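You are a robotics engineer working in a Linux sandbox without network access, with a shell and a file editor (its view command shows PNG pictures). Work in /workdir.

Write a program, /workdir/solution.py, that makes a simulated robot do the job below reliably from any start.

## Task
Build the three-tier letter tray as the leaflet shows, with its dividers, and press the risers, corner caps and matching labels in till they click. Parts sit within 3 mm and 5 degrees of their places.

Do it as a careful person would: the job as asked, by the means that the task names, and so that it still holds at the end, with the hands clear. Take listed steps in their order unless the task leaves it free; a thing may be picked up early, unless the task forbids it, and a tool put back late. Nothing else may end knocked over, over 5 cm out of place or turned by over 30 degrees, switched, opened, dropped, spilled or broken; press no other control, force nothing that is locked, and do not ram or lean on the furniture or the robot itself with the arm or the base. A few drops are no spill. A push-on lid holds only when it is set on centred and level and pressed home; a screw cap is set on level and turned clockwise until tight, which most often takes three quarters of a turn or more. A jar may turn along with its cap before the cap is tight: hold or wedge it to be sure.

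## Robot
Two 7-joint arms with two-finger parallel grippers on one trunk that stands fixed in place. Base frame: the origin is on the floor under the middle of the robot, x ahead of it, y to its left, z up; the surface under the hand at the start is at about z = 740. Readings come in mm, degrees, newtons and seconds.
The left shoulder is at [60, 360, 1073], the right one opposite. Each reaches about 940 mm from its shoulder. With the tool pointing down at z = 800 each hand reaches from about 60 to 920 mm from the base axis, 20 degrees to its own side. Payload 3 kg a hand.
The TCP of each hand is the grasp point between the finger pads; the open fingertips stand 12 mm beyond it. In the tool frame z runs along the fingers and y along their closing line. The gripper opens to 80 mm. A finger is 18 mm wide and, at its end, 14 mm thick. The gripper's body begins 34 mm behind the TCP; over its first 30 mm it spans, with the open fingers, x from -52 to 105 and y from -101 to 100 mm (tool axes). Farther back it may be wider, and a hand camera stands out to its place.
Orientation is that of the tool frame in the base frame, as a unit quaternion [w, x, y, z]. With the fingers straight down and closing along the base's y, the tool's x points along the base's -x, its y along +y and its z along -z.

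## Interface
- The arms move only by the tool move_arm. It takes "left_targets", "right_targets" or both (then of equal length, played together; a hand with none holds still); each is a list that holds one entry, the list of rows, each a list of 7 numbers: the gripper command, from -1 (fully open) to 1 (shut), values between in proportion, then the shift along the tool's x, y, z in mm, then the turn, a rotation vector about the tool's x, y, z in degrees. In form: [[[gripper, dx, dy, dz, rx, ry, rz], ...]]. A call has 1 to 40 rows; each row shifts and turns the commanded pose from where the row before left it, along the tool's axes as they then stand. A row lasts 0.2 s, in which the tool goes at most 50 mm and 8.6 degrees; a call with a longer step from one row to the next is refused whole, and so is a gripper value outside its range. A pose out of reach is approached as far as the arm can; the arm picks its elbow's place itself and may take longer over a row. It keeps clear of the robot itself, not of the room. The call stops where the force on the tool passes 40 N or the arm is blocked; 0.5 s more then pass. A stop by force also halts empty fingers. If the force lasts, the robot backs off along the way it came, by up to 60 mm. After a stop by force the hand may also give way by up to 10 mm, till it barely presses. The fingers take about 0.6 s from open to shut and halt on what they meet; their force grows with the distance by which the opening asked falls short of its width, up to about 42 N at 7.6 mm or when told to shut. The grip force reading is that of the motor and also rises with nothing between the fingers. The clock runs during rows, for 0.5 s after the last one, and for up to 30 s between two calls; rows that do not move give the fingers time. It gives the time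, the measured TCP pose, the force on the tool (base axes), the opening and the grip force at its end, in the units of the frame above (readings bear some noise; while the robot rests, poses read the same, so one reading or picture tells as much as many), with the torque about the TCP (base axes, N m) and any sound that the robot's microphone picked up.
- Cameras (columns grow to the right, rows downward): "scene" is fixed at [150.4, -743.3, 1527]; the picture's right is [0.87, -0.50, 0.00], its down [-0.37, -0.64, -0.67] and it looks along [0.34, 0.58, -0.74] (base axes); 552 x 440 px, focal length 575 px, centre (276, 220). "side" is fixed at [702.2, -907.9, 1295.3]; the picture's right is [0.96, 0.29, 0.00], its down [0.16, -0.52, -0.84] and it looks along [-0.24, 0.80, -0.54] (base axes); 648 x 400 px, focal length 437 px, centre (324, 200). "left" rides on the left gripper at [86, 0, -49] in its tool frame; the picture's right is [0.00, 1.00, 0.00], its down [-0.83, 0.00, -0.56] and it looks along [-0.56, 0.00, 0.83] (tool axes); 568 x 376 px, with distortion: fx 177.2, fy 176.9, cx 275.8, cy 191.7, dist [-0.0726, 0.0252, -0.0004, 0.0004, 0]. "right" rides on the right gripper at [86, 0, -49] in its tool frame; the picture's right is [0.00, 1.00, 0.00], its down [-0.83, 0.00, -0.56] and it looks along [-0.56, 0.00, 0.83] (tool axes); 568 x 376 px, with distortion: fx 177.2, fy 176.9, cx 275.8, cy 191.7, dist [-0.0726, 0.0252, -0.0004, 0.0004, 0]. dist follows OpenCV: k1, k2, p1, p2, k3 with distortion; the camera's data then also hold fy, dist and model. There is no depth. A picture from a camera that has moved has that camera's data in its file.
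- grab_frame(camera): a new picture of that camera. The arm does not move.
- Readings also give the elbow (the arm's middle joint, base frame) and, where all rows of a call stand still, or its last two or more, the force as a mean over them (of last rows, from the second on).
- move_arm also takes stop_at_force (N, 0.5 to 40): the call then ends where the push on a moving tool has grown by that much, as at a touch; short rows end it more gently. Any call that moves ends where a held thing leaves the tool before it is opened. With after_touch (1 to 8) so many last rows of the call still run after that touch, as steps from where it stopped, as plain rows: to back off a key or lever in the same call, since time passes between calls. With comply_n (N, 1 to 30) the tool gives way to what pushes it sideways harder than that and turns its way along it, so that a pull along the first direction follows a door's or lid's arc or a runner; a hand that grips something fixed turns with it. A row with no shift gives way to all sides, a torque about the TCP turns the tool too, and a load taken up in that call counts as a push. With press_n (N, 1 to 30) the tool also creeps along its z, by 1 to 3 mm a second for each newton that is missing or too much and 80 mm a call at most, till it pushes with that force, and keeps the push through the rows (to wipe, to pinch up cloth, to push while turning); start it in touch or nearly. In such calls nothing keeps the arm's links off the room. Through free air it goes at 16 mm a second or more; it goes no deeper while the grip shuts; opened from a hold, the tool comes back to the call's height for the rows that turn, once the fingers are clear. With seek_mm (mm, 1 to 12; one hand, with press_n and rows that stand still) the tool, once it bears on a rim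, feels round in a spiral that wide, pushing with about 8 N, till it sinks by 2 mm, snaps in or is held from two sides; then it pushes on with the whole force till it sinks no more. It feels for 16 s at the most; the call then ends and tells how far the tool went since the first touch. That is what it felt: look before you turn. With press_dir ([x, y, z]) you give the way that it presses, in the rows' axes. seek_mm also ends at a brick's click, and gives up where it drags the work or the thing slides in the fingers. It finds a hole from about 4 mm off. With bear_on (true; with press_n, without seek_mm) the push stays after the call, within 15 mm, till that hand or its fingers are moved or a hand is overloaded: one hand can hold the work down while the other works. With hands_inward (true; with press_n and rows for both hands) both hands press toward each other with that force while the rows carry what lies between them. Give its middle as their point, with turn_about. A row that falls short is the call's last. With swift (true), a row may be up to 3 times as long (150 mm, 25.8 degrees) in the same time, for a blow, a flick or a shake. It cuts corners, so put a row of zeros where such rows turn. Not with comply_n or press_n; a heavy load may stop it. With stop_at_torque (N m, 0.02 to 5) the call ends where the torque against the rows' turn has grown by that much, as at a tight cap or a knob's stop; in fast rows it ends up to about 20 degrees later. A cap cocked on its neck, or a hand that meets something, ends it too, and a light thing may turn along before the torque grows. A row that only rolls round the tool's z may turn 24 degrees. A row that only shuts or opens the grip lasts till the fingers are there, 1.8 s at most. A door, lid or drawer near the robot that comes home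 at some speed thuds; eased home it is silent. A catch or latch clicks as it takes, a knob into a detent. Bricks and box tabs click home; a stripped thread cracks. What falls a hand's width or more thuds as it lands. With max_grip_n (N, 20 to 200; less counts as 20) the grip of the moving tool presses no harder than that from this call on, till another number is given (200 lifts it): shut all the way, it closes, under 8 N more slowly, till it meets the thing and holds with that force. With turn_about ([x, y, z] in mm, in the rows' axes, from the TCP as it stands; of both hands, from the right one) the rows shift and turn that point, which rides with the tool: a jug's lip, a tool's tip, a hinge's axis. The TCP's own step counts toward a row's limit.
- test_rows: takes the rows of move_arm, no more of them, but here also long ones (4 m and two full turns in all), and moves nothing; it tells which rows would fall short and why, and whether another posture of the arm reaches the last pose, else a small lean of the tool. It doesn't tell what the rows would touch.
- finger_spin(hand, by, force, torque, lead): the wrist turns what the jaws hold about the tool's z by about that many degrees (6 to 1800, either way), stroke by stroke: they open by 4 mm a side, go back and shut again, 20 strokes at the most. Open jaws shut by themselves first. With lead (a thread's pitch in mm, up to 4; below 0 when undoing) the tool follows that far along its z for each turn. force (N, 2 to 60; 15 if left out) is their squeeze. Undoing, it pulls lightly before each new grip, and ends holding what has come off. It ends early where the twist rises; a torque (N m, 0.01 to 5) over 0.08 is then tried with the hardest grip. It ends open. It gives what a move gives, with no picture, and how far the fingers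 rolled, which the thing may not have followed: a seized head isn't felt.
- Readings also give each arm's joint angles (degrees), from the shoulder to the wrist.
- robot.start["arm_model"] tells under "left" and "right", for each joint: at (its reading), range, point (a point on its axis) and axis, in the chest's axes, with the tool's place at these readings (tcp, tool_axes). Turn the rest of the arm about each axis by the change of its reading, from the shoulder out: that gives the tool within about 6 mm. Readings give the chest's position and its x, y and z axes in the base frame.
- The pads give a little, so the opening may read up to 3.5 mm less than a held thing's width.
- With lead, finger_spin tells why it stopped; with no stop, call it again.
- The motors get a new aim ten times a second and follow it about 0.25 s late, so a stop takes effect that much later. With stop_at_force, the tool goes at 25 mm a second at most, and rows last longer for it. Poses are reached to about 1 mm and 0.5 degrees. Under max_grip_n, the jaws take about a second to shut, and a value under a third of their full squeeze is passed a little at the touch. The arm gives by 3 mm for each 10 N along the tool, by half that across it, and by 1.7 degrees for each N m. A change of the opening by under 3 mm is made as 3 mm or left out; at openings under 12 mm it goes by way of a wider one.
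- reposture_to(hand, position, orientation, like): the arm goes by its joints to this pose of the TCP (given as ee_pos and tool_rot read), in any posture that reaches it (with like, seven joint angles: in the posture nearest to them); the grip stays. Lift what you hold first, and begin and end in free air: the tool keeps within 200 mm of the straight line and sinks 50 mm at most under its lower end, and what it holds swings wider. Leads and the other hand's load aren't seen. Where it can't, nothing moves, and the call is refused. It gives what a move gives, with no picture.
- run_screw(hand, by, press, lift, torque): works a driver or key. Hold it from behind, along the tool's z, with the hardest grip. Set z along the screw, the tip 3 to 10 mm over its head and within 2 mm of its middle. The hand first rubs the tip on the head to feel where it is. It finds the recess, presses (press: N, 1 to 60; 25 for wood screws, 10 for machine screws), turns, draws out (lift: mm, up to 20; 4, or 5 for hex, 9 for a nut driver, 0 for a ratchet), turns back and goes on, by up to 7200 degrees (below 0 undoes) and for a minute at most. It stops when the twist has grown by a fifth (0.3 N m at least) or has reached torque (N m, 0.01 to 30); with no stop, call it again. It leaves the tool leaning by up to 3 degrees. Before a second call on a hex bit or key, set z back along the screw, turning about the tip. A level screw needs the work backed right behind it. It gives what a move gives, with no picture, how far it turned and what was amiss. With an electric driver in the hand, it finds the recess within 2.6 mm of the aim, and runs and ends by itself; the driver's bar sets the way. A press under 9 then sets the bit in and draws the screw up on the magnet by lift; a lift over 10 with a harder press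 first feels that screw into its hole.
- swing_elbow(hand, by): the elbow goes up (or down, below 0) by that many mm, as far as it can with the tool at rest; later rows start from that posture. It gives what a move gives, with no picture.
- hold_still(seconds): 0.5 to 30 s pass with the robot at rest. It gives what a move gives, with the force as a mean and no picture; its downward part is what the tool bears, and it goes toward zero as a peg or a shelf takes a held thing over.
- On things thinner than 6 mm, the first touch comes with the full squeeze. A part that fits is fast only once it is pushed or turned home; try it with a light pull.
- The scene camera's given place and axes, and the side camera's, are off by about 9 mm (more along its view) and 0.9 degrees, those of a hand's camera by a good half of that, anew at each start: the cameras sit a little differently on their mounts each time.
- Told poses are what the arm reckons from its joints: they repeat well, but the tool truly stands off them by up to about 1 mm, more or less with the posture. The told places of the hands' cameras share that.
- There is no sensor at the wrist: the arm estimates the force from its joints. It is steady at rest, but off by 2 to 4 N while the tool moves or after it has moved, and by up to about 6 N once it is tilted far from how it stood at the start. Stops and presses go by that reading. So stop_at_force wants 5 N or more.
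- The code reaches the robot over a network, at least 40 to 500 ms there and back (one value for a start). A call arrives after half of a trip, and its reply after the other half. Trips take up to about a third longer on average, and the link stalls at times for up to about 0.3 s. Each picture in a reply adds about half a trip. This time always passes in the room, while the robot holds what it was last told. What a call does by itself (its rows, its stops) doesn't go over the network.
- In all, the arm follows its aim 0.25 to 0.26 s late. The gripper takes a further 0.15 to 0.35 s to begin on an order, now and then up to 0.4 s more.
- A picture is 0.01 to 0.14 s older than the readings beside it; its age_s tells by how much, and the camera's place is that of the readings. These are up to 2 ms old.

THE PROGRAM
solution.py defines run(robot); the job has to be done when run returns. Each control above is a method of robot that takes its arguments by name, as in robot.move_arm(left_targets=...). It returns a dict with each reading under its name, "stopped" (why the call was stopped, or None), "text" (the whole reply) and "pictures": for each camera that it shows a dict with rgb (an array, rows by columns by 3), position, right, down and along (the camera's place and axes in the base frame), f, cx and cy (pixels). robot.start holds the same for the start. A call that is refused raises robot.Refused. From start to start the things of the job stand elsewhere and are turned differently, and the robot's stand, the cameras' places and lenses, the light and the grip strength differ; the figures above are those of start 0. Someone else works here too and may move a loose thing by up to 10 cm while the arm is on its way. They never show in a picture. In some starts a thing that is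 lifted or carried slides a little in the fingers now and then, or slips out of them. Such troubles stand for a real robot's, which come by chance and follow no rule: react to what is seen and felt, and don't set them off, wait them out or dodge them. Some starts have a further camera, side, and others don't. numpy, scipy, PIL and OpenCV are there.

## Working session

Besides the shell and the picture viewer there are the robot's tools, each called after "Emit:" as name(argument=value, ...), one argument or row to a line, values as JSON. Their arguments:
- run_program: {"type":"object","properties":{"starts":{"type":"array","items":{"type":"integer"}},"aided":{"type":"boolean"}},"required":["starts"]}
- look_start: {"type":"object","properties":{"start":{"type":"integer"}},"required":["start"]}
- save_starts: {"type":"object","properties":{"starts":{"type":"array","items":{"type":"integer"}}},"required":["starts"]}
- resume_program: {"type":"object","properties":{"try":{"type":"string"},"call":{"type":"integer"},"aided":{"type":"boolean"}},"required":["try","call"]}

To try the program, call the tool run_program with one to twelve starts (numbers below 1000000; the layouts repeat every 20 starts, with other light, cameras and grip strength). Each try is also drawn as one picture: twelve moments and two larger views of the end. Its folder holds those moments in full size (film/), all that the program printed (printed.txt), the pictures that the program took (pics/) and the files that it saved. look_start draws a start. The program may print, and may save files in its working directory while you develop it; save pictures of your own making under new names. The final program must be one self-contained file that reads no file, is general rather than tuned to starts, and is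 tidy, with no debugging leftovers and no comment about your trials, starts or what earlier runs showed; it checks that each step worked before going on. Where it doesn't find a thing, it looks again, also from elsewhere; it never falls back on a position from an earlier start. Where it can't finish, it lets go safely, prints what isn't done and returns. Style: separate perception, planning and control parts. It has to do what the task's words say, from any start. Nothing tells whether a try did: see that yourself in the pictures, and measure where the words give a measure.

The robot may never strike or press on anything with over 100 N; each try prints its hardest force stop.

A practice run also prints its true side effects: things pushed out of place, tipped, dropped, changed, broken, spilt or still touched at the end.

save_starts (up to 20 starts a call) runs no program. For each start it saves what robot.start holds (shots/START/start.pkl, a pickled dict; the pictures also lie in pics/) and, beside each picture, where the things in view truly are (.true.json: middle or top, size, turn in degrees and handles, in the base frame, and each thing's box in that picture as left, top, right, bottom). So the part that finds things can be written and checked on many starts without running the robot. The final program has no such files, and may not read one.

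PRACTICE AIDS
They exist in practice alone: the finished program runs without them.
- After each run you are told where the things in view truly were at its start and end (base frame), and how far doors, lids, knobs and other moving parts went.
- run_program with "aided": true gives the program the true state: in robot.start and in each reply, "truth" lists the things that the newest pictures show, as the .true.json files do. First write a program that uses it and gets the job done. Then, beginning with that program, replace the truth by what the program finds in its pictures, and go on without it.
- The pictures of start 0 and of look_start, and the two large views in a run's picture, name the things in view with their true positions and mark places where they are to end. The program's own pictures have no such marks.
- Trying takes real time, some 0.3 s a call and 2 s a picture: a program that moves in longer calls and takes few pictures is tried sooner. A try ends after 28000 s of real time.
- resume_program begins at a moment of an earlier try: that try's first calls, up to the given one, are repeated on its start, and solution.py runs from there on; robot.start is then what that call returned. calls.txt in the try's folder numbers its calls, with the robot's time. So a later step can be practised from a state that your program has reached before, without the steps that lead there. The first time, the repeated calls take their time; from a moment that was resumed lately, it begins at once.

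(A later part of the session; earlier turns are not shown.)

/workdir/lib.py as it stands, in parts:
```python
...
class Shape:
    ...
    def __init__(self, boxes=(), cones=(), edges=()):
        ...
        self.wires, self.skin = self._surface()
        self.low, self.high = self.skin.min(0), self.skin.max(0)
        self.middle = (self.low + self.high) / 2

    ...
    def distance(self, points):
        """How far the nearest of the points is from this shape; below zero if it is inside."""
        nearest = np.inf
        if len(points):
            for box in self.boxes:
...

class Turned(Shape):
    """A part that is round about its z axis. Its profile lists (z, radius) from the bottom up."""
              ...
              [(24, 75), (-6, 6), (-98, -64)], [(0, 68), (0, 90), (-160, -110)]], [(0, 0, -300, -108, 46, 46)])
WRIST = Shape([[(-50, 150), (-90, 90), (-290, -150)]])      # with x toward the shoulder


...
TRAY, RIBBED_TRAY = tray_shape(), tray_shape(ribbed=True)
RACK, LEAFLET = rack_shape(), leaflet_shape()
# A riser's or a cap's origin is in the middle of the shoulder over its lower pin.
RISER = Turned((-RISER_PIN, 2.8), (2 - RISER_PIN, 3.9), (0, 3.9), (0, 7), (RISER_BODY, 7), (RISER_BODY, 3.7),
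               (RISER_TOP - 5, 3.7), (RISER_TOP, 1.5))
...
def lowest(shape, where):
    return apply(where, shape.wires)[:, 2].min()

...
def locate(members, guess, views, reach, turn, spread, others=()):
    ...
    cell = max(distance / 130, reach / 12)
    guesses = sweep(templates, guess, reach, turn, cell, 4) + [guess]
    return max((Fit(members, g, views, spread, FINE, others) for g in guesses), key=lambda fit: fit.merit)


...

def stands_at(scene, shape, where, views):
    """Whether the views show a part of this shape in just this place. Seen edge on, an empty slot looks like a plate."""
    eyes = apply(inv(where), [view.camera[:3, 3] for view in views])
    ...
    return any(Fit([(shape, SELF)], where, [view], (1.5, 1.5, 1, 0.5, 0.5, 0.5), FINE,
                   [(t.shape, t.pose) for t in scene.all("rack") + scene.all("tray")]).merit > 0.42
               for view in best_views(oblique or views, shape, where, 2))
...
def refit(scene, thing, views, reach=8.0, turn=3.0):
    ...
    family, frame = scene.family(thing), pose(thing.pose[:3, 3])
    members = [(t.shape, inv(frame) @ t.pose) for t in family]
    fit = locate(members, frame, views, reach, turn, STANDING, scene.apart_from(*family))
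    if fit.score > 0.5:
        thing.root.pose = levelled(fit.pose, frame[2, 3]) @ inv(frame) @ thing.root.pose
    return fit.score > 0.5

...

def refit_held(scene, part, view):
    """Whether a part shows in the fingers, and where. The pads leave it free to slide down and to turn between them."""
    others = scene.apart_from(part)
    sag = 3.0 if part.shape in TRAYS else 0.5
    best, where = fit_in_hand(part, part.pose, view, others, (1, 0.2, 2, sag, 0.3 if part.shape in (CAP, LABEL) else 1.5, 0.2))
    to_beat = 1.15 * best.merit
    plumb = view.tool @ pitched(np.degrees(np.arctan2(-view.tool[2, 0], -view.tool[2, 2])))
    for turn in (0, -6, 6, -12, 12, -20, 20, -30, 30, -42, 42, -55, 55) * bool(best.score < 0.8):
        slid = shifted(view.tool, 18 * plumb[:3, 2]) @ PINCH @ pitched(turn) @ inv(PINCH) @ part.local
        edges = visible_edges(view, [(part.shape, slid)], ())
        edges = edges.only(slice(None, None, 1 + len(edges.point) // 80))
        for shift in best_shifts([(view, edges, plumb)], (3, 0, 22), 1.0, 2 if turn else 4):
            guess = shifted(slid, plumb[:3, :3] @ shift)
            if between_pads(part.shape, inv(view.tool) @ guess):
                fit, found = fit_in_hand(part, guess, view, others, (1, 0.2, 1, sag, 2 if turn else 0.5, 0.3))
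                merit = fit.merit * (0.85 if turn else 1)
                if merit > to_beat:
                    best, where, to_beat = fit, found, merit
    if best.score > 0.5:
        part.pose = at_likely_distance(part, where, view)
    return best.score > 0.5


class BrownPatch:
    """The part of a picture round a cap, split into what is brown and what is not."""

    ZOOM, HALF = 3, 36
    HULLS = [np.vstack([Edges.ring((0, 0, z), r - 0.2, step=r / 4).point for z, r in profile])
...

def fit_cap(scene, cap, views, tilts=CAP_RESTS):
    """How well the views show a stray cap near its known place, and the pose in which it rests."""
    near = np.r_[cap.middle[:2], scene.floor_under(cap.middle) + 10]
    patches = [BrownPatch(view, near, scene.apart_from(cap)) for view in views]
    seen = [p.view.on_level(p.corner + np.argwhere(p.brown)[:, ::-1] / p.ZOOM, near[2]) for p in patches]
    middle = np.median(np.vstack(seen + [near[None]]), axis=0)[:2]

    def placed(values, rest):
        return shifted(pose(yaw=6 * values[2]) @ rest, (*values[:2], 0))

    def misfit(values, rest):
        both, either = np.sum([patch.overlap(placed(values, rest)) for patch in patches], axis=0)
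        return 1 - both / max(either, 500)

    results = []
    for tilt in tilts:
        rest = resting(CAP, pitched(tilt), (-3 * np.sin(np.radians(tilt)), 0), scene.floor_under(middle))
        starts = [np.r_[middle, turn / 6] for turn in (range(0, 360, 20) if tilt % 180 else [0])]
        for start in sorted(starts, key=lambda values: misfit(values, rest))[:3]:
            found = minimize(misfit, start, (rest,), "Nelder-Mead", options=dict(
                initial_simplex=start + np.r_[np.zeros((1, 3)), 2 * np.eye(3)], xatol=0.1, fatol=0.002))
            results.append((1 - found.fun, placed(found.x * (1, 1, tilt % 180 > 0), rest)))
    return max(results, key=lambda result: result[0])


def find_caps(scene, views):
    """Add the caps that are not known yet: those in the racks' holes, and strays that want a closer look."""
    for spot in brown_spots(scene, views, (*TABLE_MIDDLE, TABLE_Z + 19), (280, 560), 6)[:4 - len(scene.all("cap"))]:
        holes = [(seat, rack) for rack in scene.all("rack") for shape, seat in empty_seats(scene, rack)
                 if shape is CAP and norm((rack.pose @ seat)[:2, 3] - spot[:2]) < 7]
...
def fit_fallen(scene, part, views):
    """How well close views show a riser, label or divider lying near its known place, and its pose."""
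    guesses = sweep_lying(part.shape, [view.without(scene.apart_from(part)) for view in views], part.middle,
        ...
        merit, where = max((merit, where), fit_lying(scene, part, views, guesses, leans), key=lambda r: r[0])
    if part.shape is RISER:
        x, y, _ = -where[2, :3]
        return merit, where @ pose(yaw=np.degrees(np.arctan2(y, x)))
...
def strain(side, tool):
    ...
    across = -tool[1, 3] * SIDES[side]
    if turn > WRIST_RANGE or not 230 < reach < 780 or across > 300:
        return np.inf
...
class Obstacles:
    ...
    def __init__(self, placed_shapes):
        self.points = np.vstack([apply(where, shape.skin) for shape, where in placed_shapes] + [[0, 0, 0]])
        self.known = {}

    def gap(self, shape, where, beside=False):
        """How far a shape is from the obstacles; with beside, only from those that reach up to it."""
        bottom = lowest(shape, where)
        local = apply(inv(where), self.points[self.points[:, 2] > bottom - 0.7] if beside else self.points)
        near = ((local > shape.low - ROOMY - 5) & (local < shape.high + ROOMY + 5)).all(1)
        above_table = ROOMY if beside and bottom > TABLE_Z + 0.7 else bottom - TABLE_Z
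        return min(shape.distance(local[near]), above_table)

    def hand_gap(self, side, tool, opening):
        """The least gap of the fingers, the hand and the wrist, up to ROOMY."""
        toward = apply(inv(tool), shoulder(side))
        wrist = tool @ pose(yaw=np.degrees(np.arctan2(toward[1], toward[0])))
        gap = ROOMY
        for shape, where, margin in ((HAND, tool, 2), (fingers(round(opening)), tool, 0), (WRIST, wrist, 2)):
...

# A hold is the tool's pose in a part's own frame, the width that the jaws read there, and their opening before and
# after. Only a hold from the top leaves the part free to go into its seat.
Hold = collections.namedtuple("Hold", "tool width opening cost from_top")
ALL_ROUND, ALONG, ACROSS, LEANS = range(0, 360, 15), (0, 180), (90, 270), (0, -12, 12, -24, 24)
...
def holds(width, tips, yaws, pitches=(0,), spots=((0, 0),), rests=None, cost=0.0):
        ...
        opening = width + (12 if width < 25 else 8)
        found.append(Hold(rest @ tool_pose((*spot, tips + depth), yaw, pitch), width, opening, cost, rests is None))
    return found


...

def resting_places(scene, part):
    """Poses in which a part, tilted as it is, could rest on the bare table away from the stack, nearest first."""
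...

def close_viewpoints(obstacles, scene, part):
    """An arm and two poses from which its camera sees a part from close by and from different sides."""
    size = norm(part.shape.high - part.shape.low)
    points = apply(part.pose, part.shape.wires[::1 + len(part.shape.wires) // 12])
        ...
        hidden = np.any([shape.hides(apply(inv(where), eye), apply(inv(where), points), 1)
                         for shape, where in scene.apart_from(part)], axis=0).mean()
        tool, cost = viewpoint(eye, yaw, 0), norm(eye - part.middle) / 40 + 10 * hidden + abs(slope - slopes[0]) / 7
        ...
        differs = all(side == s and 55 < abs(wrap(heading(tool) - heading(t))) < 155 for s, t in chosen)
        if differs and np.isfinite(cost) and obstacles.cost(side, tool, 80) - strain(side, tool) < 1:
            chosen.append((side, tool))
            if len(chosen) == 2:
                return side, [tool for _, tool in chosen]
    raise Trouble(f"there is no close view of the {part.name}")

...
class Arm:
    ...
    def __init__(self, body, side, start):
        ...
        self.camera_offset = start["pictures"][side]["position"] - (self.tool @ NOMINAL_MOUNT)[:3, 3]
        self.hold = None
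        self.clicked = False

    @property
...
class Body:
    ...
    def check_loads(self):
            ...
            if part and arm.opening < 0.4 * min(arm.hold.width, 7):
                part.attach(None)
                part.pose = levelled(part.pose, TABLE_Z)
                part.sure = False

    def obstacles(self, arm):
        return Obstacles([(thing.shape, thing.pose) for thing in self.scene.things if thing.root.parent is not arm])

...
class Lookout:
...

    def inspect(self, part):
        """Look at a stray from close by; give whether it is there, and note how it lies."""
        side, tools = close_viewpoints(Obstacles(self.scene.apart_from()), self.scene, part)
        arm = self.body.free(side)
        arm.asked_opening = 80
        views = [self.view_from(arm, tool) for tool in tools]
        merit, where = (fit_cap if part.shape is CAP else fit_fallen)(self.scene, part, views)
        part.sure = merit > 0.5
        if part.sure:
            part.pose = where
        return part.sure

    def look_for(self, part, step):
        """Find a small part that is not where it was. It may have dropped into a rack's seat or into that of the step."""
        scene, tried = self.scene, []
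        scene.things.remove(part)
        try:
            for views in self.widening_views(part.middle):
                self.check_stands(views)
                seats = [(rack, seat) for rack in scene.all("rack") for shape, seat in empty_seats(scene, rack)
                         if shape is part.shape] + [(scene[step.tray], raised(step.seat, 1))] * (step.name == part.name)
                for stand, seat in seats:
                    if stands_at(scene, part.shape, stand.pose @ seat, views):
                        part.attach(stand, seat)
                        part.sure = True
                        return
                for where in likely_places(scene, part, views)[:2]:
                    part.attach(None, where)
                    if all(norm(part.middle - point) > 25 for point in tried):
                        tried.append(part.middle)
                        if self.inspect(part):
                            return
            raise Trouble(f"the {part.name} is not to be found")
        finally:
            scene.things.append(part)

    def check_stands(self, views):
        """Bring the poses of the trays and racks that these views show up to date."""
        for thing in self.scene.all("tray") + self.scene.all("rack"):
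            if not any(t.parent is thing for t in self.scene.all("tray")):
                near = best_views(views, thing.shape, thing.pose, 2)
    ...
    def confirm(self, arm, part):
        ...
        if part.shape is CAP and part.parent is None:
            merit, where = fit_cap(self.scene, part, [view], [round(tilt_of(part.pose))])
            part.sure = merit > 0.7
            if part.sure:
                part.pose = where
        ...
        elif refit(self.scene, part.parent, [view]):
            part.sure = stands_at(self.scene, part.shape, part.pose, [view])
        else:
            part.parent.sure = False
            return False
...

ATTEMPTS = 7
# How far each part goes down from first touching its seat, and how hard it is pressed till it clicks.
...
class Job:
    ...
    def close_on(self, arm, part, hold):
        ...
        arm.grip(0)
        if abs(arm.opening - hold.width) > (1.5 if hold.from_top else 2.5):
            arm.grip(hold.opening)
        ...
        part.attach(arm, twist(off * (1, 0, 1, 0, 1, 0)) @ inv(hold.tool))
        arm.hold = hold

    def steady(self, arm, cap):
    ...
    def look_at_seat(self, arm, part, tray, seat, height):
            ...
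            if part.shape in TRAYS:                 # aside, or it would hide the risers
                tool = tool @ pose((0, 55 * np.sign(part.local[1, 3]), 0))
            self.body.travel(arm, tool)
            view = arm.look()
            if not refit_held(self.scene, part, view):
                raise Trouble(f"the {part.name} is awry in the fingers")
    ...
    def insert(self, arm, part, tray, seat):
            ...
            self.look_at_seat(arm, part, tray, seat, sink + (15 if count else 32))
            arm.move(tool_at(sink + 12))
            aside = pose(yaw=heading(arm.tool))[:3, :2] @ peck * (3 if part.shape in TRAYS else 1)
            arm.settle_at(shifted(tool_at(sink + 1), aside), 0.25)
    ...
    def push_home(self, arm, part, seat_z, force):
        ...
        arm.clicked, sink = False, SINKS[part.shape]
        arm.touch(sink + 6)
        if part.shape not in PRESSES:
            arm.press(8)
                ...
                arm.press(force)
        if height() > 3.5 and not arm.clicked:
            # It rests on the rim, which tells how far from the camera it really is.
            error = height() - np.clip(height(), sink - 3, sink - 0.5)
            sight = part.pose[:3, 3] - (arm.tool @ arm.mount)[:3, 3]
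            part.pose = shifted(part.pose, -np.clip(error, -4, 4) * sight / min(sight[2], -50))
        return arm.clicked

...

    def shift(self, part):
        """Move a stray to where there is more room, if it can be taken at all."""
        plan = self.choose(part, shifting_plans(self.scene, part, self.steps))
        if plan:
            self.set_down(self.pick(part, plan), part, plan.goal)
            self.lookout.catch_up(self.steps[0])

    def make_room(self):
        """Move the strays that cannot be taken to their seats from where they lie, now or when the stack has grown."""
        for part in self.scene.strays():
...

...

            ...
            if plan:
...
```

View /workdir/v/a.png

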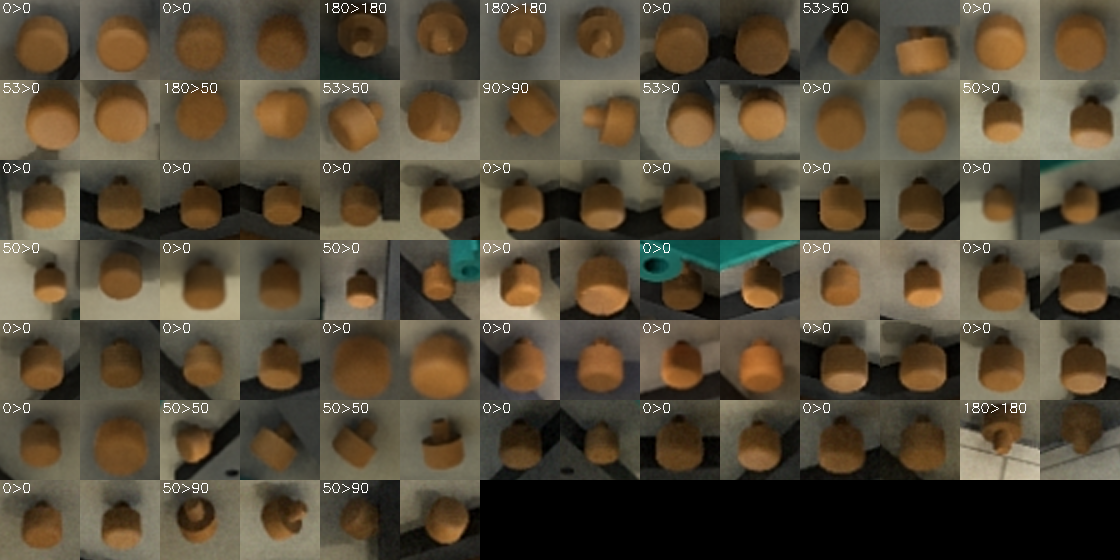

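```bash
cd /workdir && for d in runs/02[12]_start*; do awk -v d=$d '/PICK divider/{p=1; printf "%s %s %s %s\n", d, $(NF-11),$(NF-9),$(NF-7)} p&&/touch|DONE/{print}' $d/log.txt | cut -c1-110 | grep -v "^$" | (if [ $d = runs/022_start2 ]; then tail -6; else cat; fi); done; grep -h "held divider" runs/02[12]_start*/log.txt | awk '{print}' | cut -c1-100 | sort -n | awk 'NR%3==0' | head -12
```

```text
runs/021_start1 746.] hd lean
[799]   touch [-0.71  0.2  28.45] -> [-0.01  0.1   1.65] lean 1 True
[804] DONE divider
runs/021_start1 746.] hd lean
[826]   touch [ 0.07  0.   29.19] -> [ 0.36 -0.3  -1.21] lean 1 True
[831] DONE divider
runs/021_start9 746.] hd lean
[647]   touch [ 0.18 -0.6  28.53] -> [ 0.79 -0.41 23.83] lean 1 True
[652] DONE divider
runs/021_start9 746.] hd lean
[676]   touch [-0.05 -0.15 29.67] -> [0.02 0.6  1.37] lean 0 True
[681] DONE divider
runs/022_start18 746.] hd lean
[576]   touch [-0.09 -0.25 28.7 ] -> [-0.08 -0.08 -0.4 ] lean 0 True
[581] DONE divider
runs/022_start18 746.] hd lean
[601]   touch [-0.2  -0.06 28.5 ] -> [-0.02 -0.31  0.9 ] lean 1 True
[606] DONE divider
[732]   touch [ 0.88  0.72 28.78] -> [ 1.06  1.27 22.69] lean 4 True
[748]   touch [-0.48 -0.95 28.74] -> [-0.71 -0.94 21.03] lean 3 True
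[759]   touch [ 0.49 -1.11 29.88] -> [ 0.16 -1.3  21.46] lean 3 True
[771]   touch [-0.57  0.45 28.25] -> [-1.08  0.97 23.43] lean 5 True
[787]   touch [ 2.3   0.52 28.53] -> [ 2.68 -0.35 -0.14] lean 6 True
[792] DONE divider
runs/022_start3 746.] hd lean
[590]   touch [-0.13 -0.04 29.43] -> [-0.1  -0.08 24.33] lean 2 True
[606]   touch [-0.58 -0.4  28.5 ] -> [-0.23  0.13 23.59] lean 2 True
[619]   touch [ 0.51  0.08 29.69] -> [0.56 0.12 1.39] lean 1 True
[624] DONE divider
runs/022_start3 746.] hd lean
[646]   touch [-0.15  0.2  29.63] -> [0.07 0.2  0.24] lean 0 True
[651] DONE divider
runs/022_start5 746.] hd lean
[592]   touch [ 0.38 -0.01 27.78] -> [ 0.6  -0.5   0.88] lean 1 True
[597] DONE divider
runs/022_start5 746.] hd lean
[620]   touch [ 0.08 -0.   28.9 ] -> [ 0.38  0.71 -1.3 ] lean 1 True
[625] DONE divider
[581]   held divider [-0.76 -0.25  1.12  0.17 -0.41  0.09] 0.87 319 0.87 True
[595]   held divider [ 0.02  0.37  0.55  0.03 -0.08  0.05] 0.97 354 0.97 True
[617]   held divider [-3.23 -0.6   2.64  0.36 -2.49  0.04] 0.97 342 0.97 True
[637]   held divider [-0.3  -0.07  1.46 -0.24 -0.19  0.28] 0.93 330 0.93 True
[670]   held divider [ 0.58  0.06  0.23  0.18 -0.34 -0.1 ] 0.96 249 True
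[699]   held divider [ 0.14  0.01 -0.82 -0.05 -0.41  0.03] 0.95 353 0.95 True
[737]   held divider [ 0.28  0.03  0.09 -0.01 -0.07  0.03] 0.93 343 0.93 True
[776]   held divider [ 0.13 -0.13  0.   -0.1   0.03 -0.03] 0.90 337 0.90 True
```

```bash
cd /workdir && cat > pk.py <<'EOF'
# pk.py runs... : insertions that needed more than one touch, and counts
import sys,re,collections,numpy as np
cnt=collections.defaultdict(list)
for d in sys.argv[1:]:
    cur=None
    for l in open(d+'/log.txt'):
        m=re.search(r'PICK (.*?) \[.*?\] (\w)\w+ hd (\S+) lean (\S+) w (\S+)',l)
        if m: cur=(m[1],m[2],m[4],m[5]); T=[]
        m=re.search(r'touch \[(.*?)\] -> \[(.*?)\]',l)
        if m and cur:
            a,b=np.array(m[1].split(),float),np.array(m[2].split(),float)
            if abs(a[0])<50: T.append(f'({b[0]:.1f},{b[1]:.1f})>{b[2]:.1f}')
        if 'DONE' in l:
            k=cur[0].split()[-1]; cnt[k].append(len(T))
            if len(T)>1 and k!='divider': print(d[5:],*cur,*T[:7])
for k,v in cnt.items(): print(k,len(v),sorted(collections.Counter(v).items()))
EOF
python pk.py runs/02[12]_start*
```

```text
021_start1 teal label l 0 47.0 (0.3,0.1)>7.5 (0.0,0.2)>6.9 (0.6,0.6)>6.8 (-0.7,0.7)>6.8 (0.3,1.5)>7.1 (0.7,-0.5)>6.5 (1.8,-0.0)>5.9
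021_start1 cream label l 0 4.1 (0.8,0.1)>9.3 (0.4,-0.1)>1.3
021_start1 cap r 0 16.7 (-0.2,0.1)>5.1 (0.5,-0.2)>5.0 (1.8,0.1)>-1.5
021_start1 cap l 0 16.7 (0.1,-0.4)>5.5 (0.1,-0.3)>5.3 (0.3,-0.2)>5.3 (-0.9,0.1)>5.4 (1.0,0.9)>5.5
021_start6 orange label r 0 47.0 (0.5,-0.1)>6.6 (-0.0,0.9)>6.8 (0.3,0.0)>6.6 (-1.0,-0.0)>6.8 (-0.0,0.2)>7.0 (0.4,-0.2)>6.6 (0.9,0.0)>6.2
021_start6 cap r 24 16.7 (0.7,-0.7)>6.7 (-0.1,0.6)>6.4 (0.4,0.4)>6.5 (-0.5,0.2)>6.7 (-0.7,1.6)>6.5 (0.5,0.2)>6.8 (1.4,0.3)>0.1
021_start9 teal label l 0 47.0 (-0.0,0.4)>6.4 (-0.2,0.4)>6.9 (0.9,-0.1)>0.6
021_start9 orange label r 0 47.0 (0.1,0.5)>8.2 (-0.2,0.6)>7.6 (1.2,-0.0)>7.0
022_start0 teal label l 0 47.0 (0.1,-0.5)>7.0 (-0.1,-0.1)>7.2
022_start19 riser l 0 13.1 (-0.1,-0.7)>7.5 (-0.0,-0.2)>7.3 (0.4,-0.4)>7.6 (-0.7,0.2)>1.2
022_start3 cream label l 0 47.0 (-0.0,-0.1)>7.2 (0.1,0.5)>1.2
022_start4 orange label r 0 4.1 (0.1,-0.2)>10.5 (-0.4,-0.1)>7.1 (1.1,0.6)>6.7
022_start5 orange label r 0 4.1 (0.4,-0.3)>7.3 (0.4,-0.1)>1.7
label 32 [(1, 23), (2, 4), (3, 3), (7, 1), (13, 1)]
riser 95 [(1, 94), (4, 1)]
tray 23 [(1, 23)]
cap 30 [(1, 27), (3, 1), (5, 1), (7, 1)]
divider 12 [(1, 10), (3, 1), (13, 1)]
```

```bash
cd /workdir && cp -r src src_v2 && python - <<'EOF'
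from ed import *
sub(G,('''WRIST = Shape([[(-50, 150), (-90, 90), (-290, -150)]])      # with x toward the shoulder
''','''WRIST = Shape([[(-46, 140), (-60, 50), (-295, -155)], [(55, 121), (0, 132), (-262, -153)],     # x is toward the shoulder
               [(33, 143), (0, 132), (-250, -166)]])
'''),
('''RACK, LEAFLET = rack_shape(), leaflet_shape()
''','''RACK, LEAFLET = rack_shape(), leaflet_shape()
HOLE = Shape(cones=[(0, 0, -RACK_DEPTH, -1, 4, 4)], edges=[Edges.ring((0, 0, 0), 4.1, hole=True, step=0.8)])
'''))
sub(V,('''    guesses = sweep(templates, guess, reach, turn, cell, 4) + [guess]
    return max((Fit(members, g, views, spread, FINE, others) for g in guesses), key=lambda fit: fit.merit)
''','''    unmoved = Fit(members, guess, views, spread, FINE, others)
    moved = max((Fit(members, g, views, spread, FINE, others) for g in sweep(templates, guess, reach, turn, cell, 4)),
                key=lambda fit: fit.merit)
    return moved if moved.merit > 1.08 * unmoved.merit else unmoved
'''))
sub(S,('''def stands_at(scene, shape, where, views):
    """Whether the views show a part of this shape in just this place. Seen edge on, an empty slot looks like a plate."""''',
'''def stands_at(scene, shape, where, views, least=0.42):
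    """Whether the views show a part of this shape in just this place. Seen edge on, an empty slot looks like a plate."""'''),
('''for t in scene.all("rack") + scene.all("tray")]).merit > 0.42''','''for t in scene.all("rack") + scene.all("tray")]).merit > least'''),
('''    members = [(t.shape, inv(frame) @ t.pose) for t in family]
''','''    members = [(t.shape, inv(frame) @ t.pose) for t in family]
    if thing.shape is RACK:
        members += [(HOLE, inv(frame) @ thing.pose @ seat) for shape, seat in empty_seats(scene, thing)
                    if shape in (RISER, CAP)]
'''))
cut(S,'def refit_held(','class BrownPatch','''def refit_held(scene, part, view):
    """Whether a part shows in the fingers, and where. The pads leave it free to slide down and to turn between them."""
    others = scene.apart_from(part)
    aside, sag = 0.5 if part.shape is LABEL else 0.2, 3.0 if part.shape in TRAYS else 0.5
    best, where = fit_in_hand(part, part.pose, view, others, (
        1, aside, 1 if part.shape is DIVIDER else 2, sag, 0.3 if part.shape in (CAP, LABEL) else 1.5, 0.2))
    to_beat = 1.15 * best.merit
    plumb = view.tool @ pitched(np.degrees(np.arctan2(-view.tool[2, 0], -view.tool[2, 2])))
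    for turn in (0, -6, 6, -12, 12, -20, 20, -30, 30, -42, 42, -55, 55):
        if best.score > (0.8 if abs(turn) < 30 else 0.55):
            break
        slid = shifted(view.tool, 18 * plumb[:3, 2]) @ PINCH @ pitched(turn) @ inv(PINCH) @ part.local
        edges = visible_edges(view, [(part.shape, slid)], ())
        edges = edges.only(slice(None, None, 1 + len(edges.point) // 80))
        for shift in best_shifts([(view, edges, plumb)], (3, 0, 22), 1.0, 2 if turn else 4):
            guess = shifted(slid, plumb[:3, :3] @ shift)
            if between_pads(part.shape, inv(view.tool) @ guess):
                fit, found = fit_in_hand(part, guess, view, others, (1, aside, 1, sag, 2 if turn else 0.5, 0.3))
                merit = fit.merit * (0.9 - abs(turn) / 250 if turn else 1)
                if merit > to_beat:
                    best, where, to_beat = fit, found, merit
    if best.score > 0.5:
        part.pose = at_likely_distance(part, where, view)
    return best.score > 0.5


''')
cut(S,'def fit_cap(','def find_caps','''def fit_cap(scene, cap, views, tilts=CAP_RESTS):
    """How well the views show a stray cap near its known place, by its colour and its edges, and how it rests."""
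    near, others = np.r_[cap.middle[:2], scene.floor_under(cap.middle) + 10], scene.apart_from(cap)
    patches = [BrownPatch(view, near, others) for view in views]
    seen = [p.view.on_level(p.corner + np.argwhere(p.brown)[:, ::-1] / p.ZOOM, near[2]) for p in patches]
    middle = np.median(np.vstack(seen + [near[None]]), axis=0)[:2]

    def placed(values, rest):
        return shifted(pose(yaw=6 * values[2]) @ rest, (*values[:2], 0))

    def misfit(values, rest):
        both, either = np.sum([patch.overlap(placed(values, rest)) for patch in patches], axis=0)
        return 1 - both / max(either, 500)

    results = []
    for tilt in tilts:
        rest = resting(CAP, pitched(tilt), (-3 * np.sin(np.radians(tilt)), 0), scene.floor_under(middle))
        starts = [np.r_[middle, turn / 6] for turn in (range(0, 360, 20) if tilt % 180 else [0])]
        for start in sorted(starts, key=lambda values: misfit(values, rest))[:5]:
            found = minimize(misfit, start, (rest,), "Nelder-Mead", options=dict(
                initial_simplex=start + np.r_[np.zeros((1, 3)), 2 * np.eye(3)], xatol=0.1, fatol=0.002))
            where = placed(found.x * (1, 1, tilt % 180 > 0), rest)
            frame = pose(apply(where, CAP.middle))
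            fit = Fit([(CAP, inv(frame) @ where)], frame, views, (1, 1, 0.1, 0.1, 0.1, 8 if tilt % 180 else 0.1), FINE, others)
            results.append(((1 - found.fun + fit.score) / 2, fit.pose @ inv(frame) @ where))
    return max(results, key=lambda result: result[0])


''')
sub(S,('''    if part.shape is RISER:
        x, y, _ = -where[2, :3]''','''    if tilt_of(part.pose) < 20:
        upright = resting(part.shape, pose(yaw=yaw_of(part.pose)), part.middle[:2], scene.floor_under(part.middle))
        fit = locate([(part.shape, SELF)], upright, views, 5, 4, STANDING, scene.apart_from(part))
        if fit.merit > merit:
            return fit.merit, fit.pose
    if part.shape is RISER:
        x, y, _ = -where[2, :3]'''),
('''"""How well close views show a riser, label or divider lying near its known place, and its pose."""''','''"""How well close views show a stray riser, label or divider near its known place, and its pose."""'''))

sub(P,('not 230 < reach < 780','not 260 < reach < 780'),
('''# A hold is the tool's pose in a part's own frame, the width that the jaws read there, and their opening before and
# after. Only a hold from the top leaves the part free to go into its seat.
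Hold = collections.namedtuple("Hold", "tool width opening cost from_top")''',
'''# A hold is the tool's pose in a part's own frame, the width that the jaws read there give or take slack, and their
# opening before and after. Only a hold from the top leaves the part free to go into its seat.
Hold = collections.namedtuple("Hold", "tool width slack opening cost from_top")'''),
('''        found.append(Hold(rest @ tool_pose((*spot, tips + depth), yaw, pitch), width, opening, cost, rests is None))
    return found
''','''        tool = rest @ tool_pose((*spot, tips + depth), yaw, pitch)
        found.append(Hold(tool, width, 2.5 if rests else 1.5, opening, cost, not rests))
    return found


def rough_holds(part):
    """Ways to pinch a stray from above however it lies, good only for moving it. The jaws turn it as they shut."""
    found = []
    for yaw in ALL_ROUND:
        frame = pose((*part.middle[:2], 0), yaw)
        x, y, z = apply(inv(frame) @ part.pose, part.shape.wires).T
        for along in max(np.ptp(x) / 2 - PAD_X, 4) * np.array([0, -1, 1]):
            near = np.abs(x - along) < PAD_X + 3
            width, across = np.ptp(y[near]), (y[near].min() + y[near].max()) / 2
            if width < 68:
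                found += holds(width, z[near].min() + 1, [0], LEANS, [(along, across)], [inv(part.pose) @ frame],
                               cost=4 + width / 8 + abs(along) / 30)
    return [hold._replace(slack=hold.width - 1.5) for hold in found]
'''))
cut(P,'def resting_places(','def close_viewpoints','''def resting_places(scene, part, turned):
    """Poses in which a part, tilted like this, could rest on the bare table away from the stack, nearest first."""
    obstacles = Obstacles(scene.apart_from(part))
    room = 35 + norm(part.shape.high - part.shape.low) / 2 * (part.shape in SMALL)
    stack, taken = scene["teal tray"].middle[:2], [part.middle[:2]]
    for spot in sorted(scene.bare, key=lambda spot: norm(spot - part.middle[:2])):
        if (norm(spot - stack) > 260 and norm(spot - taken).min() > 40 and scene.floor_under(spot) == TABLE_Z
                and norm(obstacles.points[:, :2] - spot).min() > room):
            taken.append(spot)
            for turn in (0, 90, -90, 180):
                goal = resting(part.shape, pose(yaw=turn) @ turned, spot, TABLE_Z)
                if obstacles.gap(part.shape, raised(goal, 2), beside=True) > ROOMY - 3:
                    yield goal


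def best_setting_down(obstacles, side, hold, goals):
    """The first of some goals at which a hand can set a part down with ease, or else the best: its cost, and that goal."""
    best = (np.inf, None)
    for goal in goals:
        tool = raised(goal @ hold.tool, 2)
        if work_strain(side, tool) < best[0]:
            best = min(best, (obstacles.cost(side, tool, hold.opening), goal), key=lambda entry: entry[0])
        if best[0] < 1 + norm(lean(tool)) / 10:
            break
    return best


def foreseen(scene, part, steps):
    """The scene as it will be when a part is wanted, that part in it, and its seat. Strays are wanted first."""
    future = scene.copy()
    twin = future.things[scene.things.index(part)]
    wanted = [index for index, step in enumerate(steps) if step.name == part.name][0 if part.parent is None else -1]
    for step in steps[:wanted]:
        other = next(thing for thing in future.spare(step.name) if thing is not twin)
        other.attach(future[step.tray], step.seat)
        other.fitted = True
    return future, twin, future[steps[wanted].tray].pose @ steps[wanted].seat


def shifting_plans(scene, part, steps):
    """Plans that only move a part, if they can to a place from which it can be brought to its seat when it is wanted."""
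    future, twin, seat = foreseen(scene, part, steps)

    def handy(goal):
        twin.attach(None, goal)
        return any(seating_plans(future, twin, seat))

    places = list(itertools.islice(resting_places(scene, part, part.pose), 28))
    goals = list(itertools.islice(filter(handy, places), 8)) or places[:8]
    return ranked_plans(scene, part, HOLDS[part.shape] + (rough_holds(part) if part.parent is None else []),
                        lambda obstacles, side, hold: (*best_setting_down(obstacles, side, hold, goals), None))


def taking_order(scene, steps):
    """The parts that would do for the next step: strays, then those that the growing stack will hem in most."""
    def effort(*situation):
        return next((plan.cost for plan in direct_plans(*situation)), 100)

    def rank(part):
        return (effort(scene, part, seat) * 1.3 - effort(*foreseen(scene, part, steps))
                + norm(part.middle - seat[:3, 3]) / 300)

    seat, parts = scene[steps[0].tray].pose @ steps[0].seat, scene.spare(steps[0].name)
    return [part for part in parts if part.parent is None] + sorted((p for p in parts if p.parent is not None), key=rank)


''')
sub(P,('''def close_viewpoints(obstacles, scene, part):
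    """An arm and two poses from which its camera sees a part from close by and from different sides."""
    size =''','''def close_viewpoints(scene, part, reachable):
    """Two poses, as (side, tool), from which one arm's camera sees a part from close by and from different sides."""
    obstacles = Obstacles(scene.apart_from())
    size ='''),
('''        if differs and np.isfinite(cost) and obstacles.cost(side, tool, 80) - strain(side, tool) < 1:
            chosen.append((side, tool))
            if len(chosen) == 2:
                return side, [tool for _, tool in chosen]
    raise Trouble(f"there is no close view of the {part.name}")''','''        if len(chosen) < 2 and differs and np.isfinite(cost):
            if obstacles.cost(side, tool, 80) - strain(side, tool) < 1 and reachable(side, tool):
                chosen.append((side, tool))
    return chosen'''),
('''for shape, where in scene.apart_from(part)], axis=0).mean()''','''for shape, where in scene.apart_from(part, part.parent)], axis=0).mean()'''))

sub(C,('''        self.hold = None
''','''        self.hold = None
        self.level = None           # how the tool is turned when what it holds would rest on a table
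'''))
cut(L,'    def inspect(','    def check_stands','''    def inspect(self, part):
        """Look at a small part from close by; give whether it is there, and note how it rests."""
        def reachable(side, tool):
            return self.body.arms[side].can_follow([at_height(tool, max(tool[2, 3], 980)), tool])

        views = []
        for side, tool in close_viewpoints(self.scene, part, reachable):
            arm = self.body.free(side)
            arm.asked_opening = 80
            views.append(self.view_from(arm, tool))
        if not views:
            part.sure = False
        elif part.parent is not None:
            refit(self.scene, part.parent, views)
            part.sure = all(stands_at(self.scene, part.shape, part.pose, [view]) for view in views)
        else:
            merit, where = (fit_cap if part.shape is CAP else fit_fallen)(self.scene, part, views)
            part.sure = merit > (0.6 if part.shape is CAP else 0.5)
            if part.sure:
                part.pose = where
        return part.sure

    def look_for(self, part, step):
        """Find a small part that is not where it was. It may have dropped into a rack's seat or into that of the step."""
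        scene, last, tried = self.scene, part.middle, []
        scene.things.remove(part)
        try:
            for width, views in enumerate(self.widening_views(last)):
                self.check_stands(views)
                seats = [(rack, seat) for rack in scene.all("rack") for shape, seat in empty_seats(scene, rack)
                         if shape is part.shape] + [(scene[step.tray], raised(step.seat, 1))] * (step.name == part.name)
                seats = [(stand, seat) for stand, seat in seats
                         if (width == 2 or norm((stand.pose @ seat)[:2, 3] - last[:2]) < 25)
                         and stands_at(scene, part.shape, stand.pose @ seat, views, 0.3)]
                for stand, where in seats + [(None, where) for where in likely_places(scene, part, views)[:2]]:
                    part.attach(stand, where)
                    if all(norm(part.middle - point) > 25 for parent, point in tried if parent is stand):
                        tried.append((stand, part.middle))
                        with contextlib.suppress(OutOfReach):
                            if self.inspect(part):
                                return
            raise Trouble(f"the {part.name} is not to be found")
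        finally:
            scene.things.append(part)

''')
sub(L,('''            merit, where = fit_cap(self.scene, part, [view], [round(tilt_of(part.pose))])
            part.sure = merit > 0.7
''','''            rest = min(CAP_RESTS, key=lambda tilt: abs(tilt - tilt_of(part.pose)))
            merit, where = fit_cap(self.scene, part, [view], [rest])
            part.sure = merit > max(0.65, fit_cap(self.scene, part, [view])[0] - 0.06)
'''),
('''part.sure = stands_at(self.scene, part.shape, part.pose, [view])
        else:
            part.parent.sure''','''part.sure = stands_at(self.scene, part.shape, part.pose, [view], 0.3)
        else:
            part.parent.sure'''))

sub(J,('ATTEMPTS = 7','ATTEMPTS = 10'),
('''> (1.5 if hold.from_top else 2.5):''','''> hold.slack:'''),
('''        arm.hold = hold
''','''        arm.hold, arm.level = hold, hold.tool if hold.from_top else arm.tool
'''),
('''        part.attach(None)
        part.sure = False
        self.let_go(arm)
''','''        part.attach(None)
        part.sure = False
        self.let_go(arm)
        if part.shape in SMALL:
            self.lookout.inspect(part)
'''),
('''                tool = tool @ pose((0, 55 * np.sign(part.local[1, 3]), 0))
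''','''                tool = tool @ pose((0, 55 * np.sign(part.local[1, 3]), 0))
            elif part.shape is DIVIDER:             # aside, or its end would merge with the wall
                tool = shifted(tool, -16 * pose(yaw=heading(tool))[:3, 0] * np.sign(-1.0))
'''.replace('-16 * pose(yaw=heading(tool))[:3, 0] * np.sign(-1.0)','16 * pose(yaw=heading(tool))[:3, 0]')),
('''            arm.move(tool_at(sink + 12))
''','''            arm.move(tool_at(sink + 14))
'''),
('''        arm.touch(sink + 6)
''','''        if not arm.touch(sink + 7):
            raise Trouble(f"the {part.name} met nothing where its seat should be")
'''),
('''        if height() > 3.5 and not arm.clicked:
            # It rests on the rim, which tells how far from the camera it really is.
            error = height() - np.clip(height(), sink - 3, sink - 0.5)
            sight = part.pose[:3, 3] - (arm.tool @ arm.mount)[:3, 3]
            part.pose = shifted(part.pose, -np.clip(error, -4, 4) * sight / min(sight[2], -50))
''','''        error = height() - (sink - 1.0)
        if height() > 3.5 and abs(error) > 0.7 and not arm.clicked:
            # It rests on the rim, which tells how far from the camera it really is.
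            sight = part.pose[:3, 3] - (arm.tool @ arm.mount)[:3, 3]
            part.pose = shifted(part.pose, -np.clip(error, -4, 4) * sight / min(sight[2], -50))
'''))
cut(J,'    def shift(self','    def build','''    def shift(self, part):
        """Move a part to where there is more room, if it can be taken at all."""
        plan = self.choose(part, shifting_plans(self.scene, part, self.steps))
        if plan:
            self.set_down(self.pick(part, plan), part, plan.goal)
            self.lookout.catch_up(self.steps[0])

    def make_room(self):
        """Move the parts that cannot be taken to their seats from where they are, now or when the stack has grown."""
        for part in list(self.scene.things):
            if part.shape in SMALL and not part.fitted and (part.shape is not RISER or part.parent is None):
                if not any(seating_plans(*foreseen(self.scene, part, self.steps))):
                    self.shift(part)

    def fetch(self, seat):
        """Take up a part for the next step; give the arm that holds it ready, and the part."""
        parts = taking_order(self.scene, self.steps)
        for part in parts:
            plan = self.choose(part, seating_plans(self.scene, part, seat))
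            if plan:
                arm = self.pick(part, plan)
                return (self.hand_over(arm, part, plan) if plan.second else arm), part
        self.shift(parts[0])
        raise Trouble(f"no {parts[0].name} could be taken from where it was")

    def clear_hands(self):
        """Bring both hands out of the way, and set down what they still hold."""
        self.body.check_loads()
        for arm in self.lookout.free_arms():
            self.body.stand_aside(arm)
        for arm in self.body.arms.values():
            part = self.body.load(arm)
            if part:
                turned, hold = arm.level @ part.local, arm.hold._replace(tool=inv(part.local))
                _, goal = best_setting_down(self.body.obstacles(arm), arm.side, hold,
                                            itertools.islice(resting_places(self.scene, part, turned), 80))
                if goal is None:
                    self.body.stand_aside(arm)
                    goal = resting(part.shape, part.pose, part.middle[:2], self.scene.floor_under(part.middle))
                self.set_down(arm, part, goal)
                self.body.stand_aside(arm)

    def do(self, step):
        tray = self.scene[step.tray]
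        for _ in range(ATTEMPTS):
            try:
                self.clear_hands()
                self.lookout.catch_up(step)
                self.make_room()
                arm, part = self.fetch(tray.pose @ step.seat)
                return self.insert(arm, part, tray, step.seat)
            except Trouble as trouble:
                print(f"{step.name}: {trouble}")
        raise Trouble(f"the {step.name} could not be fitted")

''')
EOF
./build.sh dev/hook.py && python t30.py | grep -v "^  w"; python - <<'EOF'
from dbg import *
import time,glob
t=tool_pose((0,0,0),0); print('camera side at heading 0:',(t@NOMINAL_MOUNT)[:3,3])
for d in ('022_start4','022_start0'):
  for f in sorted(glob.glob(f'runs/{d}/state*.pkl'))[1:3]:
    sc,steps=state_scene(f); t=time.time()
    if steps[0].name=='riser': print([p.middle[:2].round().tolist() for p in taking_order(sc,steps)],round(time.time()-t,1))
    t=time.time(); print([(p.name,any(seating_plans(*foreseen(sc,p,steps)))) for p in sc.things if p.shape in (CAP,LABEL,DIVIDER) and not p.fitted],round(time.time()-t,1))
EOF
```

```text
022_start6 cream label [387.41 203.33 756.34] 90 True low 753.8102219991057
 handover [np.float64(4.4), np.float64(5.2), np.float64(8.8), np.float64(10.7)] shift [np.float64(0.2), np.float64(0.7), np.float64(1.0), np.float64(1.1)]
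022_start19 cream label [458.03 241.27 756.48] 90 True low 753.9791617524512
 handover [] shift [np.float64(0.7), np.float64(2.3), np.float64(3.8), np.float64(10.8)]
022_start8 cap [ 564.82 -163.5   747.97] 50 True low 740.0
 handover [] shift [np.float64(10.7), np.float64(19.8), np.float64(29.9)]
camera side at heading 0: [-86.    0.   48.3]
[[382.0, 204.0], [432.0, 205.0], [482.0, 206.0], [332.0, 203.0], [324.0, -82.0], [374.0, -82.0], [424.0, -83.0], [474.0, -83.0]] 13.8
[('divider', True), ('orange label', True), ('divider', True), ('cream label', True), ('cap', True), ('cap', True), ('cap', True), ('cap', True)] 5.0
[[381.0, 203.0], [431.0, 203.0], [324.0, -82.0], [474.0, -83.0], [374.0, -82.0], [424.0, -83.0], [331.0, 202.0]] 8.8
[('divider', True), ('orange label', True), ('divider', True), ('cream label', True), ('cap', True), ('cap', True), ('cap', True), ('cap', True)] 5.1
[[425.0, 123.0], [475.0, 123.0], [525.0, 124.0], [375.0, 123.0], [375.0, -183.0], [525.0, -183.0], [475.0, -183.0], [425.0, -183.0]] 9.2
[('divider', True), ('orange label', True), ('divider', True), ('cream label', True), ('cap', True), ('cap', True), ('cap', True), ('cap', True)] 5.2
[[375.0, -183.0], [525.0, -183.0], [425.0, -183.0], [475.0, -183.0], [426.0, 124.0], [476.0, 124.0], [526.0, 124.0]] 8.4
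[('divider', True), ('orange label', True), ('divider', True), ('cream label', True), ('cap', True), ('cap', True), ('cap', True), ('cap', True)] 5.1
```

```bash
cd /workdir && python - <<'EOF' 2>&1 | head -22 | cut -c1-150
from dbg import *
import time,glob,cProfile,pstats
sc,steps=state_scene(sorted(glob.glob(f'runs/022_start0/state*.pkl'))[1])
print(len(Obstacles(sc.apart_from()).points))
def go():
    taking_order(sc,steps); [any(seating_plans(*foreseen(sc,p,steps))) for p in sc.things if p.shape in (CAP,LABEL,DIVIDER) and not p.fitted]
cProfile.run('go()','/tmp/p'); pstats.Stats('/tmp/p').sort_stats('cumtime').print_stats(14)
EOF
```

```text
36683
Sun Dec 27 21:04:01 2026    /tmp/p

         2058076 function calls (2020039 primitive calls) in 15.849 seconds

   Ordered by: cumulative time
   List reduced from 159 to 14 due to restriction <14>

   ncalls  tottime  percall  cumtime  percall filename:lineno(function)
        1    0.000    0.000   15.849   15.849 {built-in method builtins.exec}
        1    0.000    0.000   15.849   15.849 <string>:1(<module>)
        1    0.001    0.001   15.849   15.849 <stdin>:5(go)
       48    0.025    0.001   14.483    0.302 /workdir/lib.py:1403(ranked_plans)
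     2412    0.049    0.000   13.737    0.006 /workdir/lib.py:1293(cost)
     4293    0.061    0.000   13.477    0.003 /workdir/lib.py:1283(hand_gap)
    10880    4.184    0.000   13.294    0.001 /workdir/lib.py:1275(gap)
   319/50    0.004    0.000   10.113    0.202 {built-in method builtins.sorted}
        1    0.000    0.000   10.111   10.111 /workdir/lib.py:1527(taking_order)
        8    0.000    0.000   10.111    1.264 /workdir/lib.py:1532(rank)
       16    0.003    0.000   10.107    0.632 /workdir/lib.py:1529(effort)
      192    0.000    0.000   10.104    0.053 {built-in method builtins.next}
       32    0.000    0.000   10.104    0.316 /workdir/lib.py:1530(<genexpr>)
```

```bash
cd /workdir && python - <<'EOF'
from ed import *
sub('/workdir/src/00_head.py',('from scipy.spatial.transform','from scipy.spatial import ConvexHull\nfrom scipy.spatial.transform'))
sub(G,('''        self.low, self.high = self.skin.min(0), self.skin.max(0)
''','''        self.hull = self.wires[ConvexHull(self.wires).vertices]
        self.low, self.high = self.hull.min(0), self.hull.max(0)
'''),('return apply(where, shape.wires)[:, 2].min()','return apply(where, shape.hull)[:, 2].min()'))
cut(P,'''        self.points = np.vstack([apply(where, shape.skin)''','    def hand_gap','''        points = np.vstack([apply(where, shape.skin) for shape, where in placed_shapes] + [[0, 0, 0]])
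        self.points = np.asfortranarray(points[np.argsort(points[:, 2])])
        self.known = {}

    def gap(self, shape, where, beside=False):
        """How far a shape is from the obstacles; with beside, only from those that reach up to it."""
        hull = apply(where, shape.hull)
        low, high, bottom = hull.min(0) - ROOMY - 3, hull.max(0) + ROOMY + 3, hull[:, 2].min()
        level = self.points[slice(*np.searchsorted(self.points[:, 2], (bottom - 0.7 if beside else low[2], high[2])))]
        x, y, _ = level.T
        local = apply(inv(where), level[(x > low[0]) & (x < high[0]) & (y > low[1]) & (y < high[1])])
        near = ((local > shape.low - ROOMY - 3) & (local < shape.high + ROOMY + 3)).all(1)
        above_table = ROOMY if beside and bottom > TABLE_Z + 0.7 else bottom - TABLE_Z
        return min(shape.distance(local[near]), above_table)

''')
cut(G,'''        nearest = np.inf
        if len(points):''','class Turned','''        gaps = [np.maximum(self.boxes[:, :, :1] - points.T, points.T - self.boxes[:, :, 1:])]
        for x, y, z0, z1, r0, r1 in self.cones:
            across = np.hypot(points[:, 0] - x, points[:, 1] - y) - max(r0, r1)
            gaps.append([[across, z0 - points[:, 2], points[:, 2] - z1]])
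        gaps = np.concatenate(gaps)
        return (np.sqrt((np.maximum(gaps, 0) ** 2).sum(1)) + np.minimum(gaps.max(1), 0)).min(initial=np.inf)


''')
EOF
./build.sh dev/hook.py; python - <<'EOF' 2>&1 | head -22 | cut -c1-150
from dbg import *
import time,glob,cProfile,pstats
sc,steps=state_scene(sorted(glob.glob(f'runs/022_start0/state*.pkl'))[1])
def go():
    print([p.middle[:2].round().tolist() for p in taking_order(sc,steps)]); [any(seating_plans(*foreseen(sc,p,steps))) for p in sc.things if p.shape in (CAP,LABEL,DIVIDER) and not p.fitted]
cProfile.run('go()','/tmp/p'); pstats.Stats('/tmp/p').sort_stats('tottime').print_stats(6)
EOF
```

```text
[[425.0, 123.0], [475.0, 123.0], [525.0, 124.0], [375.0, 123.0], [375.0, -183.0], [525.0, -183.0], [475.0, -183.0], [425.0, -183.0]]
Sun Dec 27 21:04:19 2026    /tmp/p

         1476355 function calls (1472198 primitive calls) in 4.430 seconds

   Ordered by: internal time
   List reduced from 173 to 6 due to restriction <6>

   ncalls  tottime  percall  cumtime  percall filename:lineno(function)
   148664    1.092    0.000    1.092    0.000 {method 'reduce' of 'numpy.ufunc' objects}
    15116    0.967    0.000    1.865    0.000 /workdir/lib.py:227(distance)
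    10880    0.640    0.000    1.799    0.000 /workdir/lib.py:1274(gap)
    31009    0.221    0.000    0.230    0.000 /workdir/lib.py:68(apply)
    17997    0.104    0.000    0.169    0.000 /workdir/lib.py:61(inv)
```

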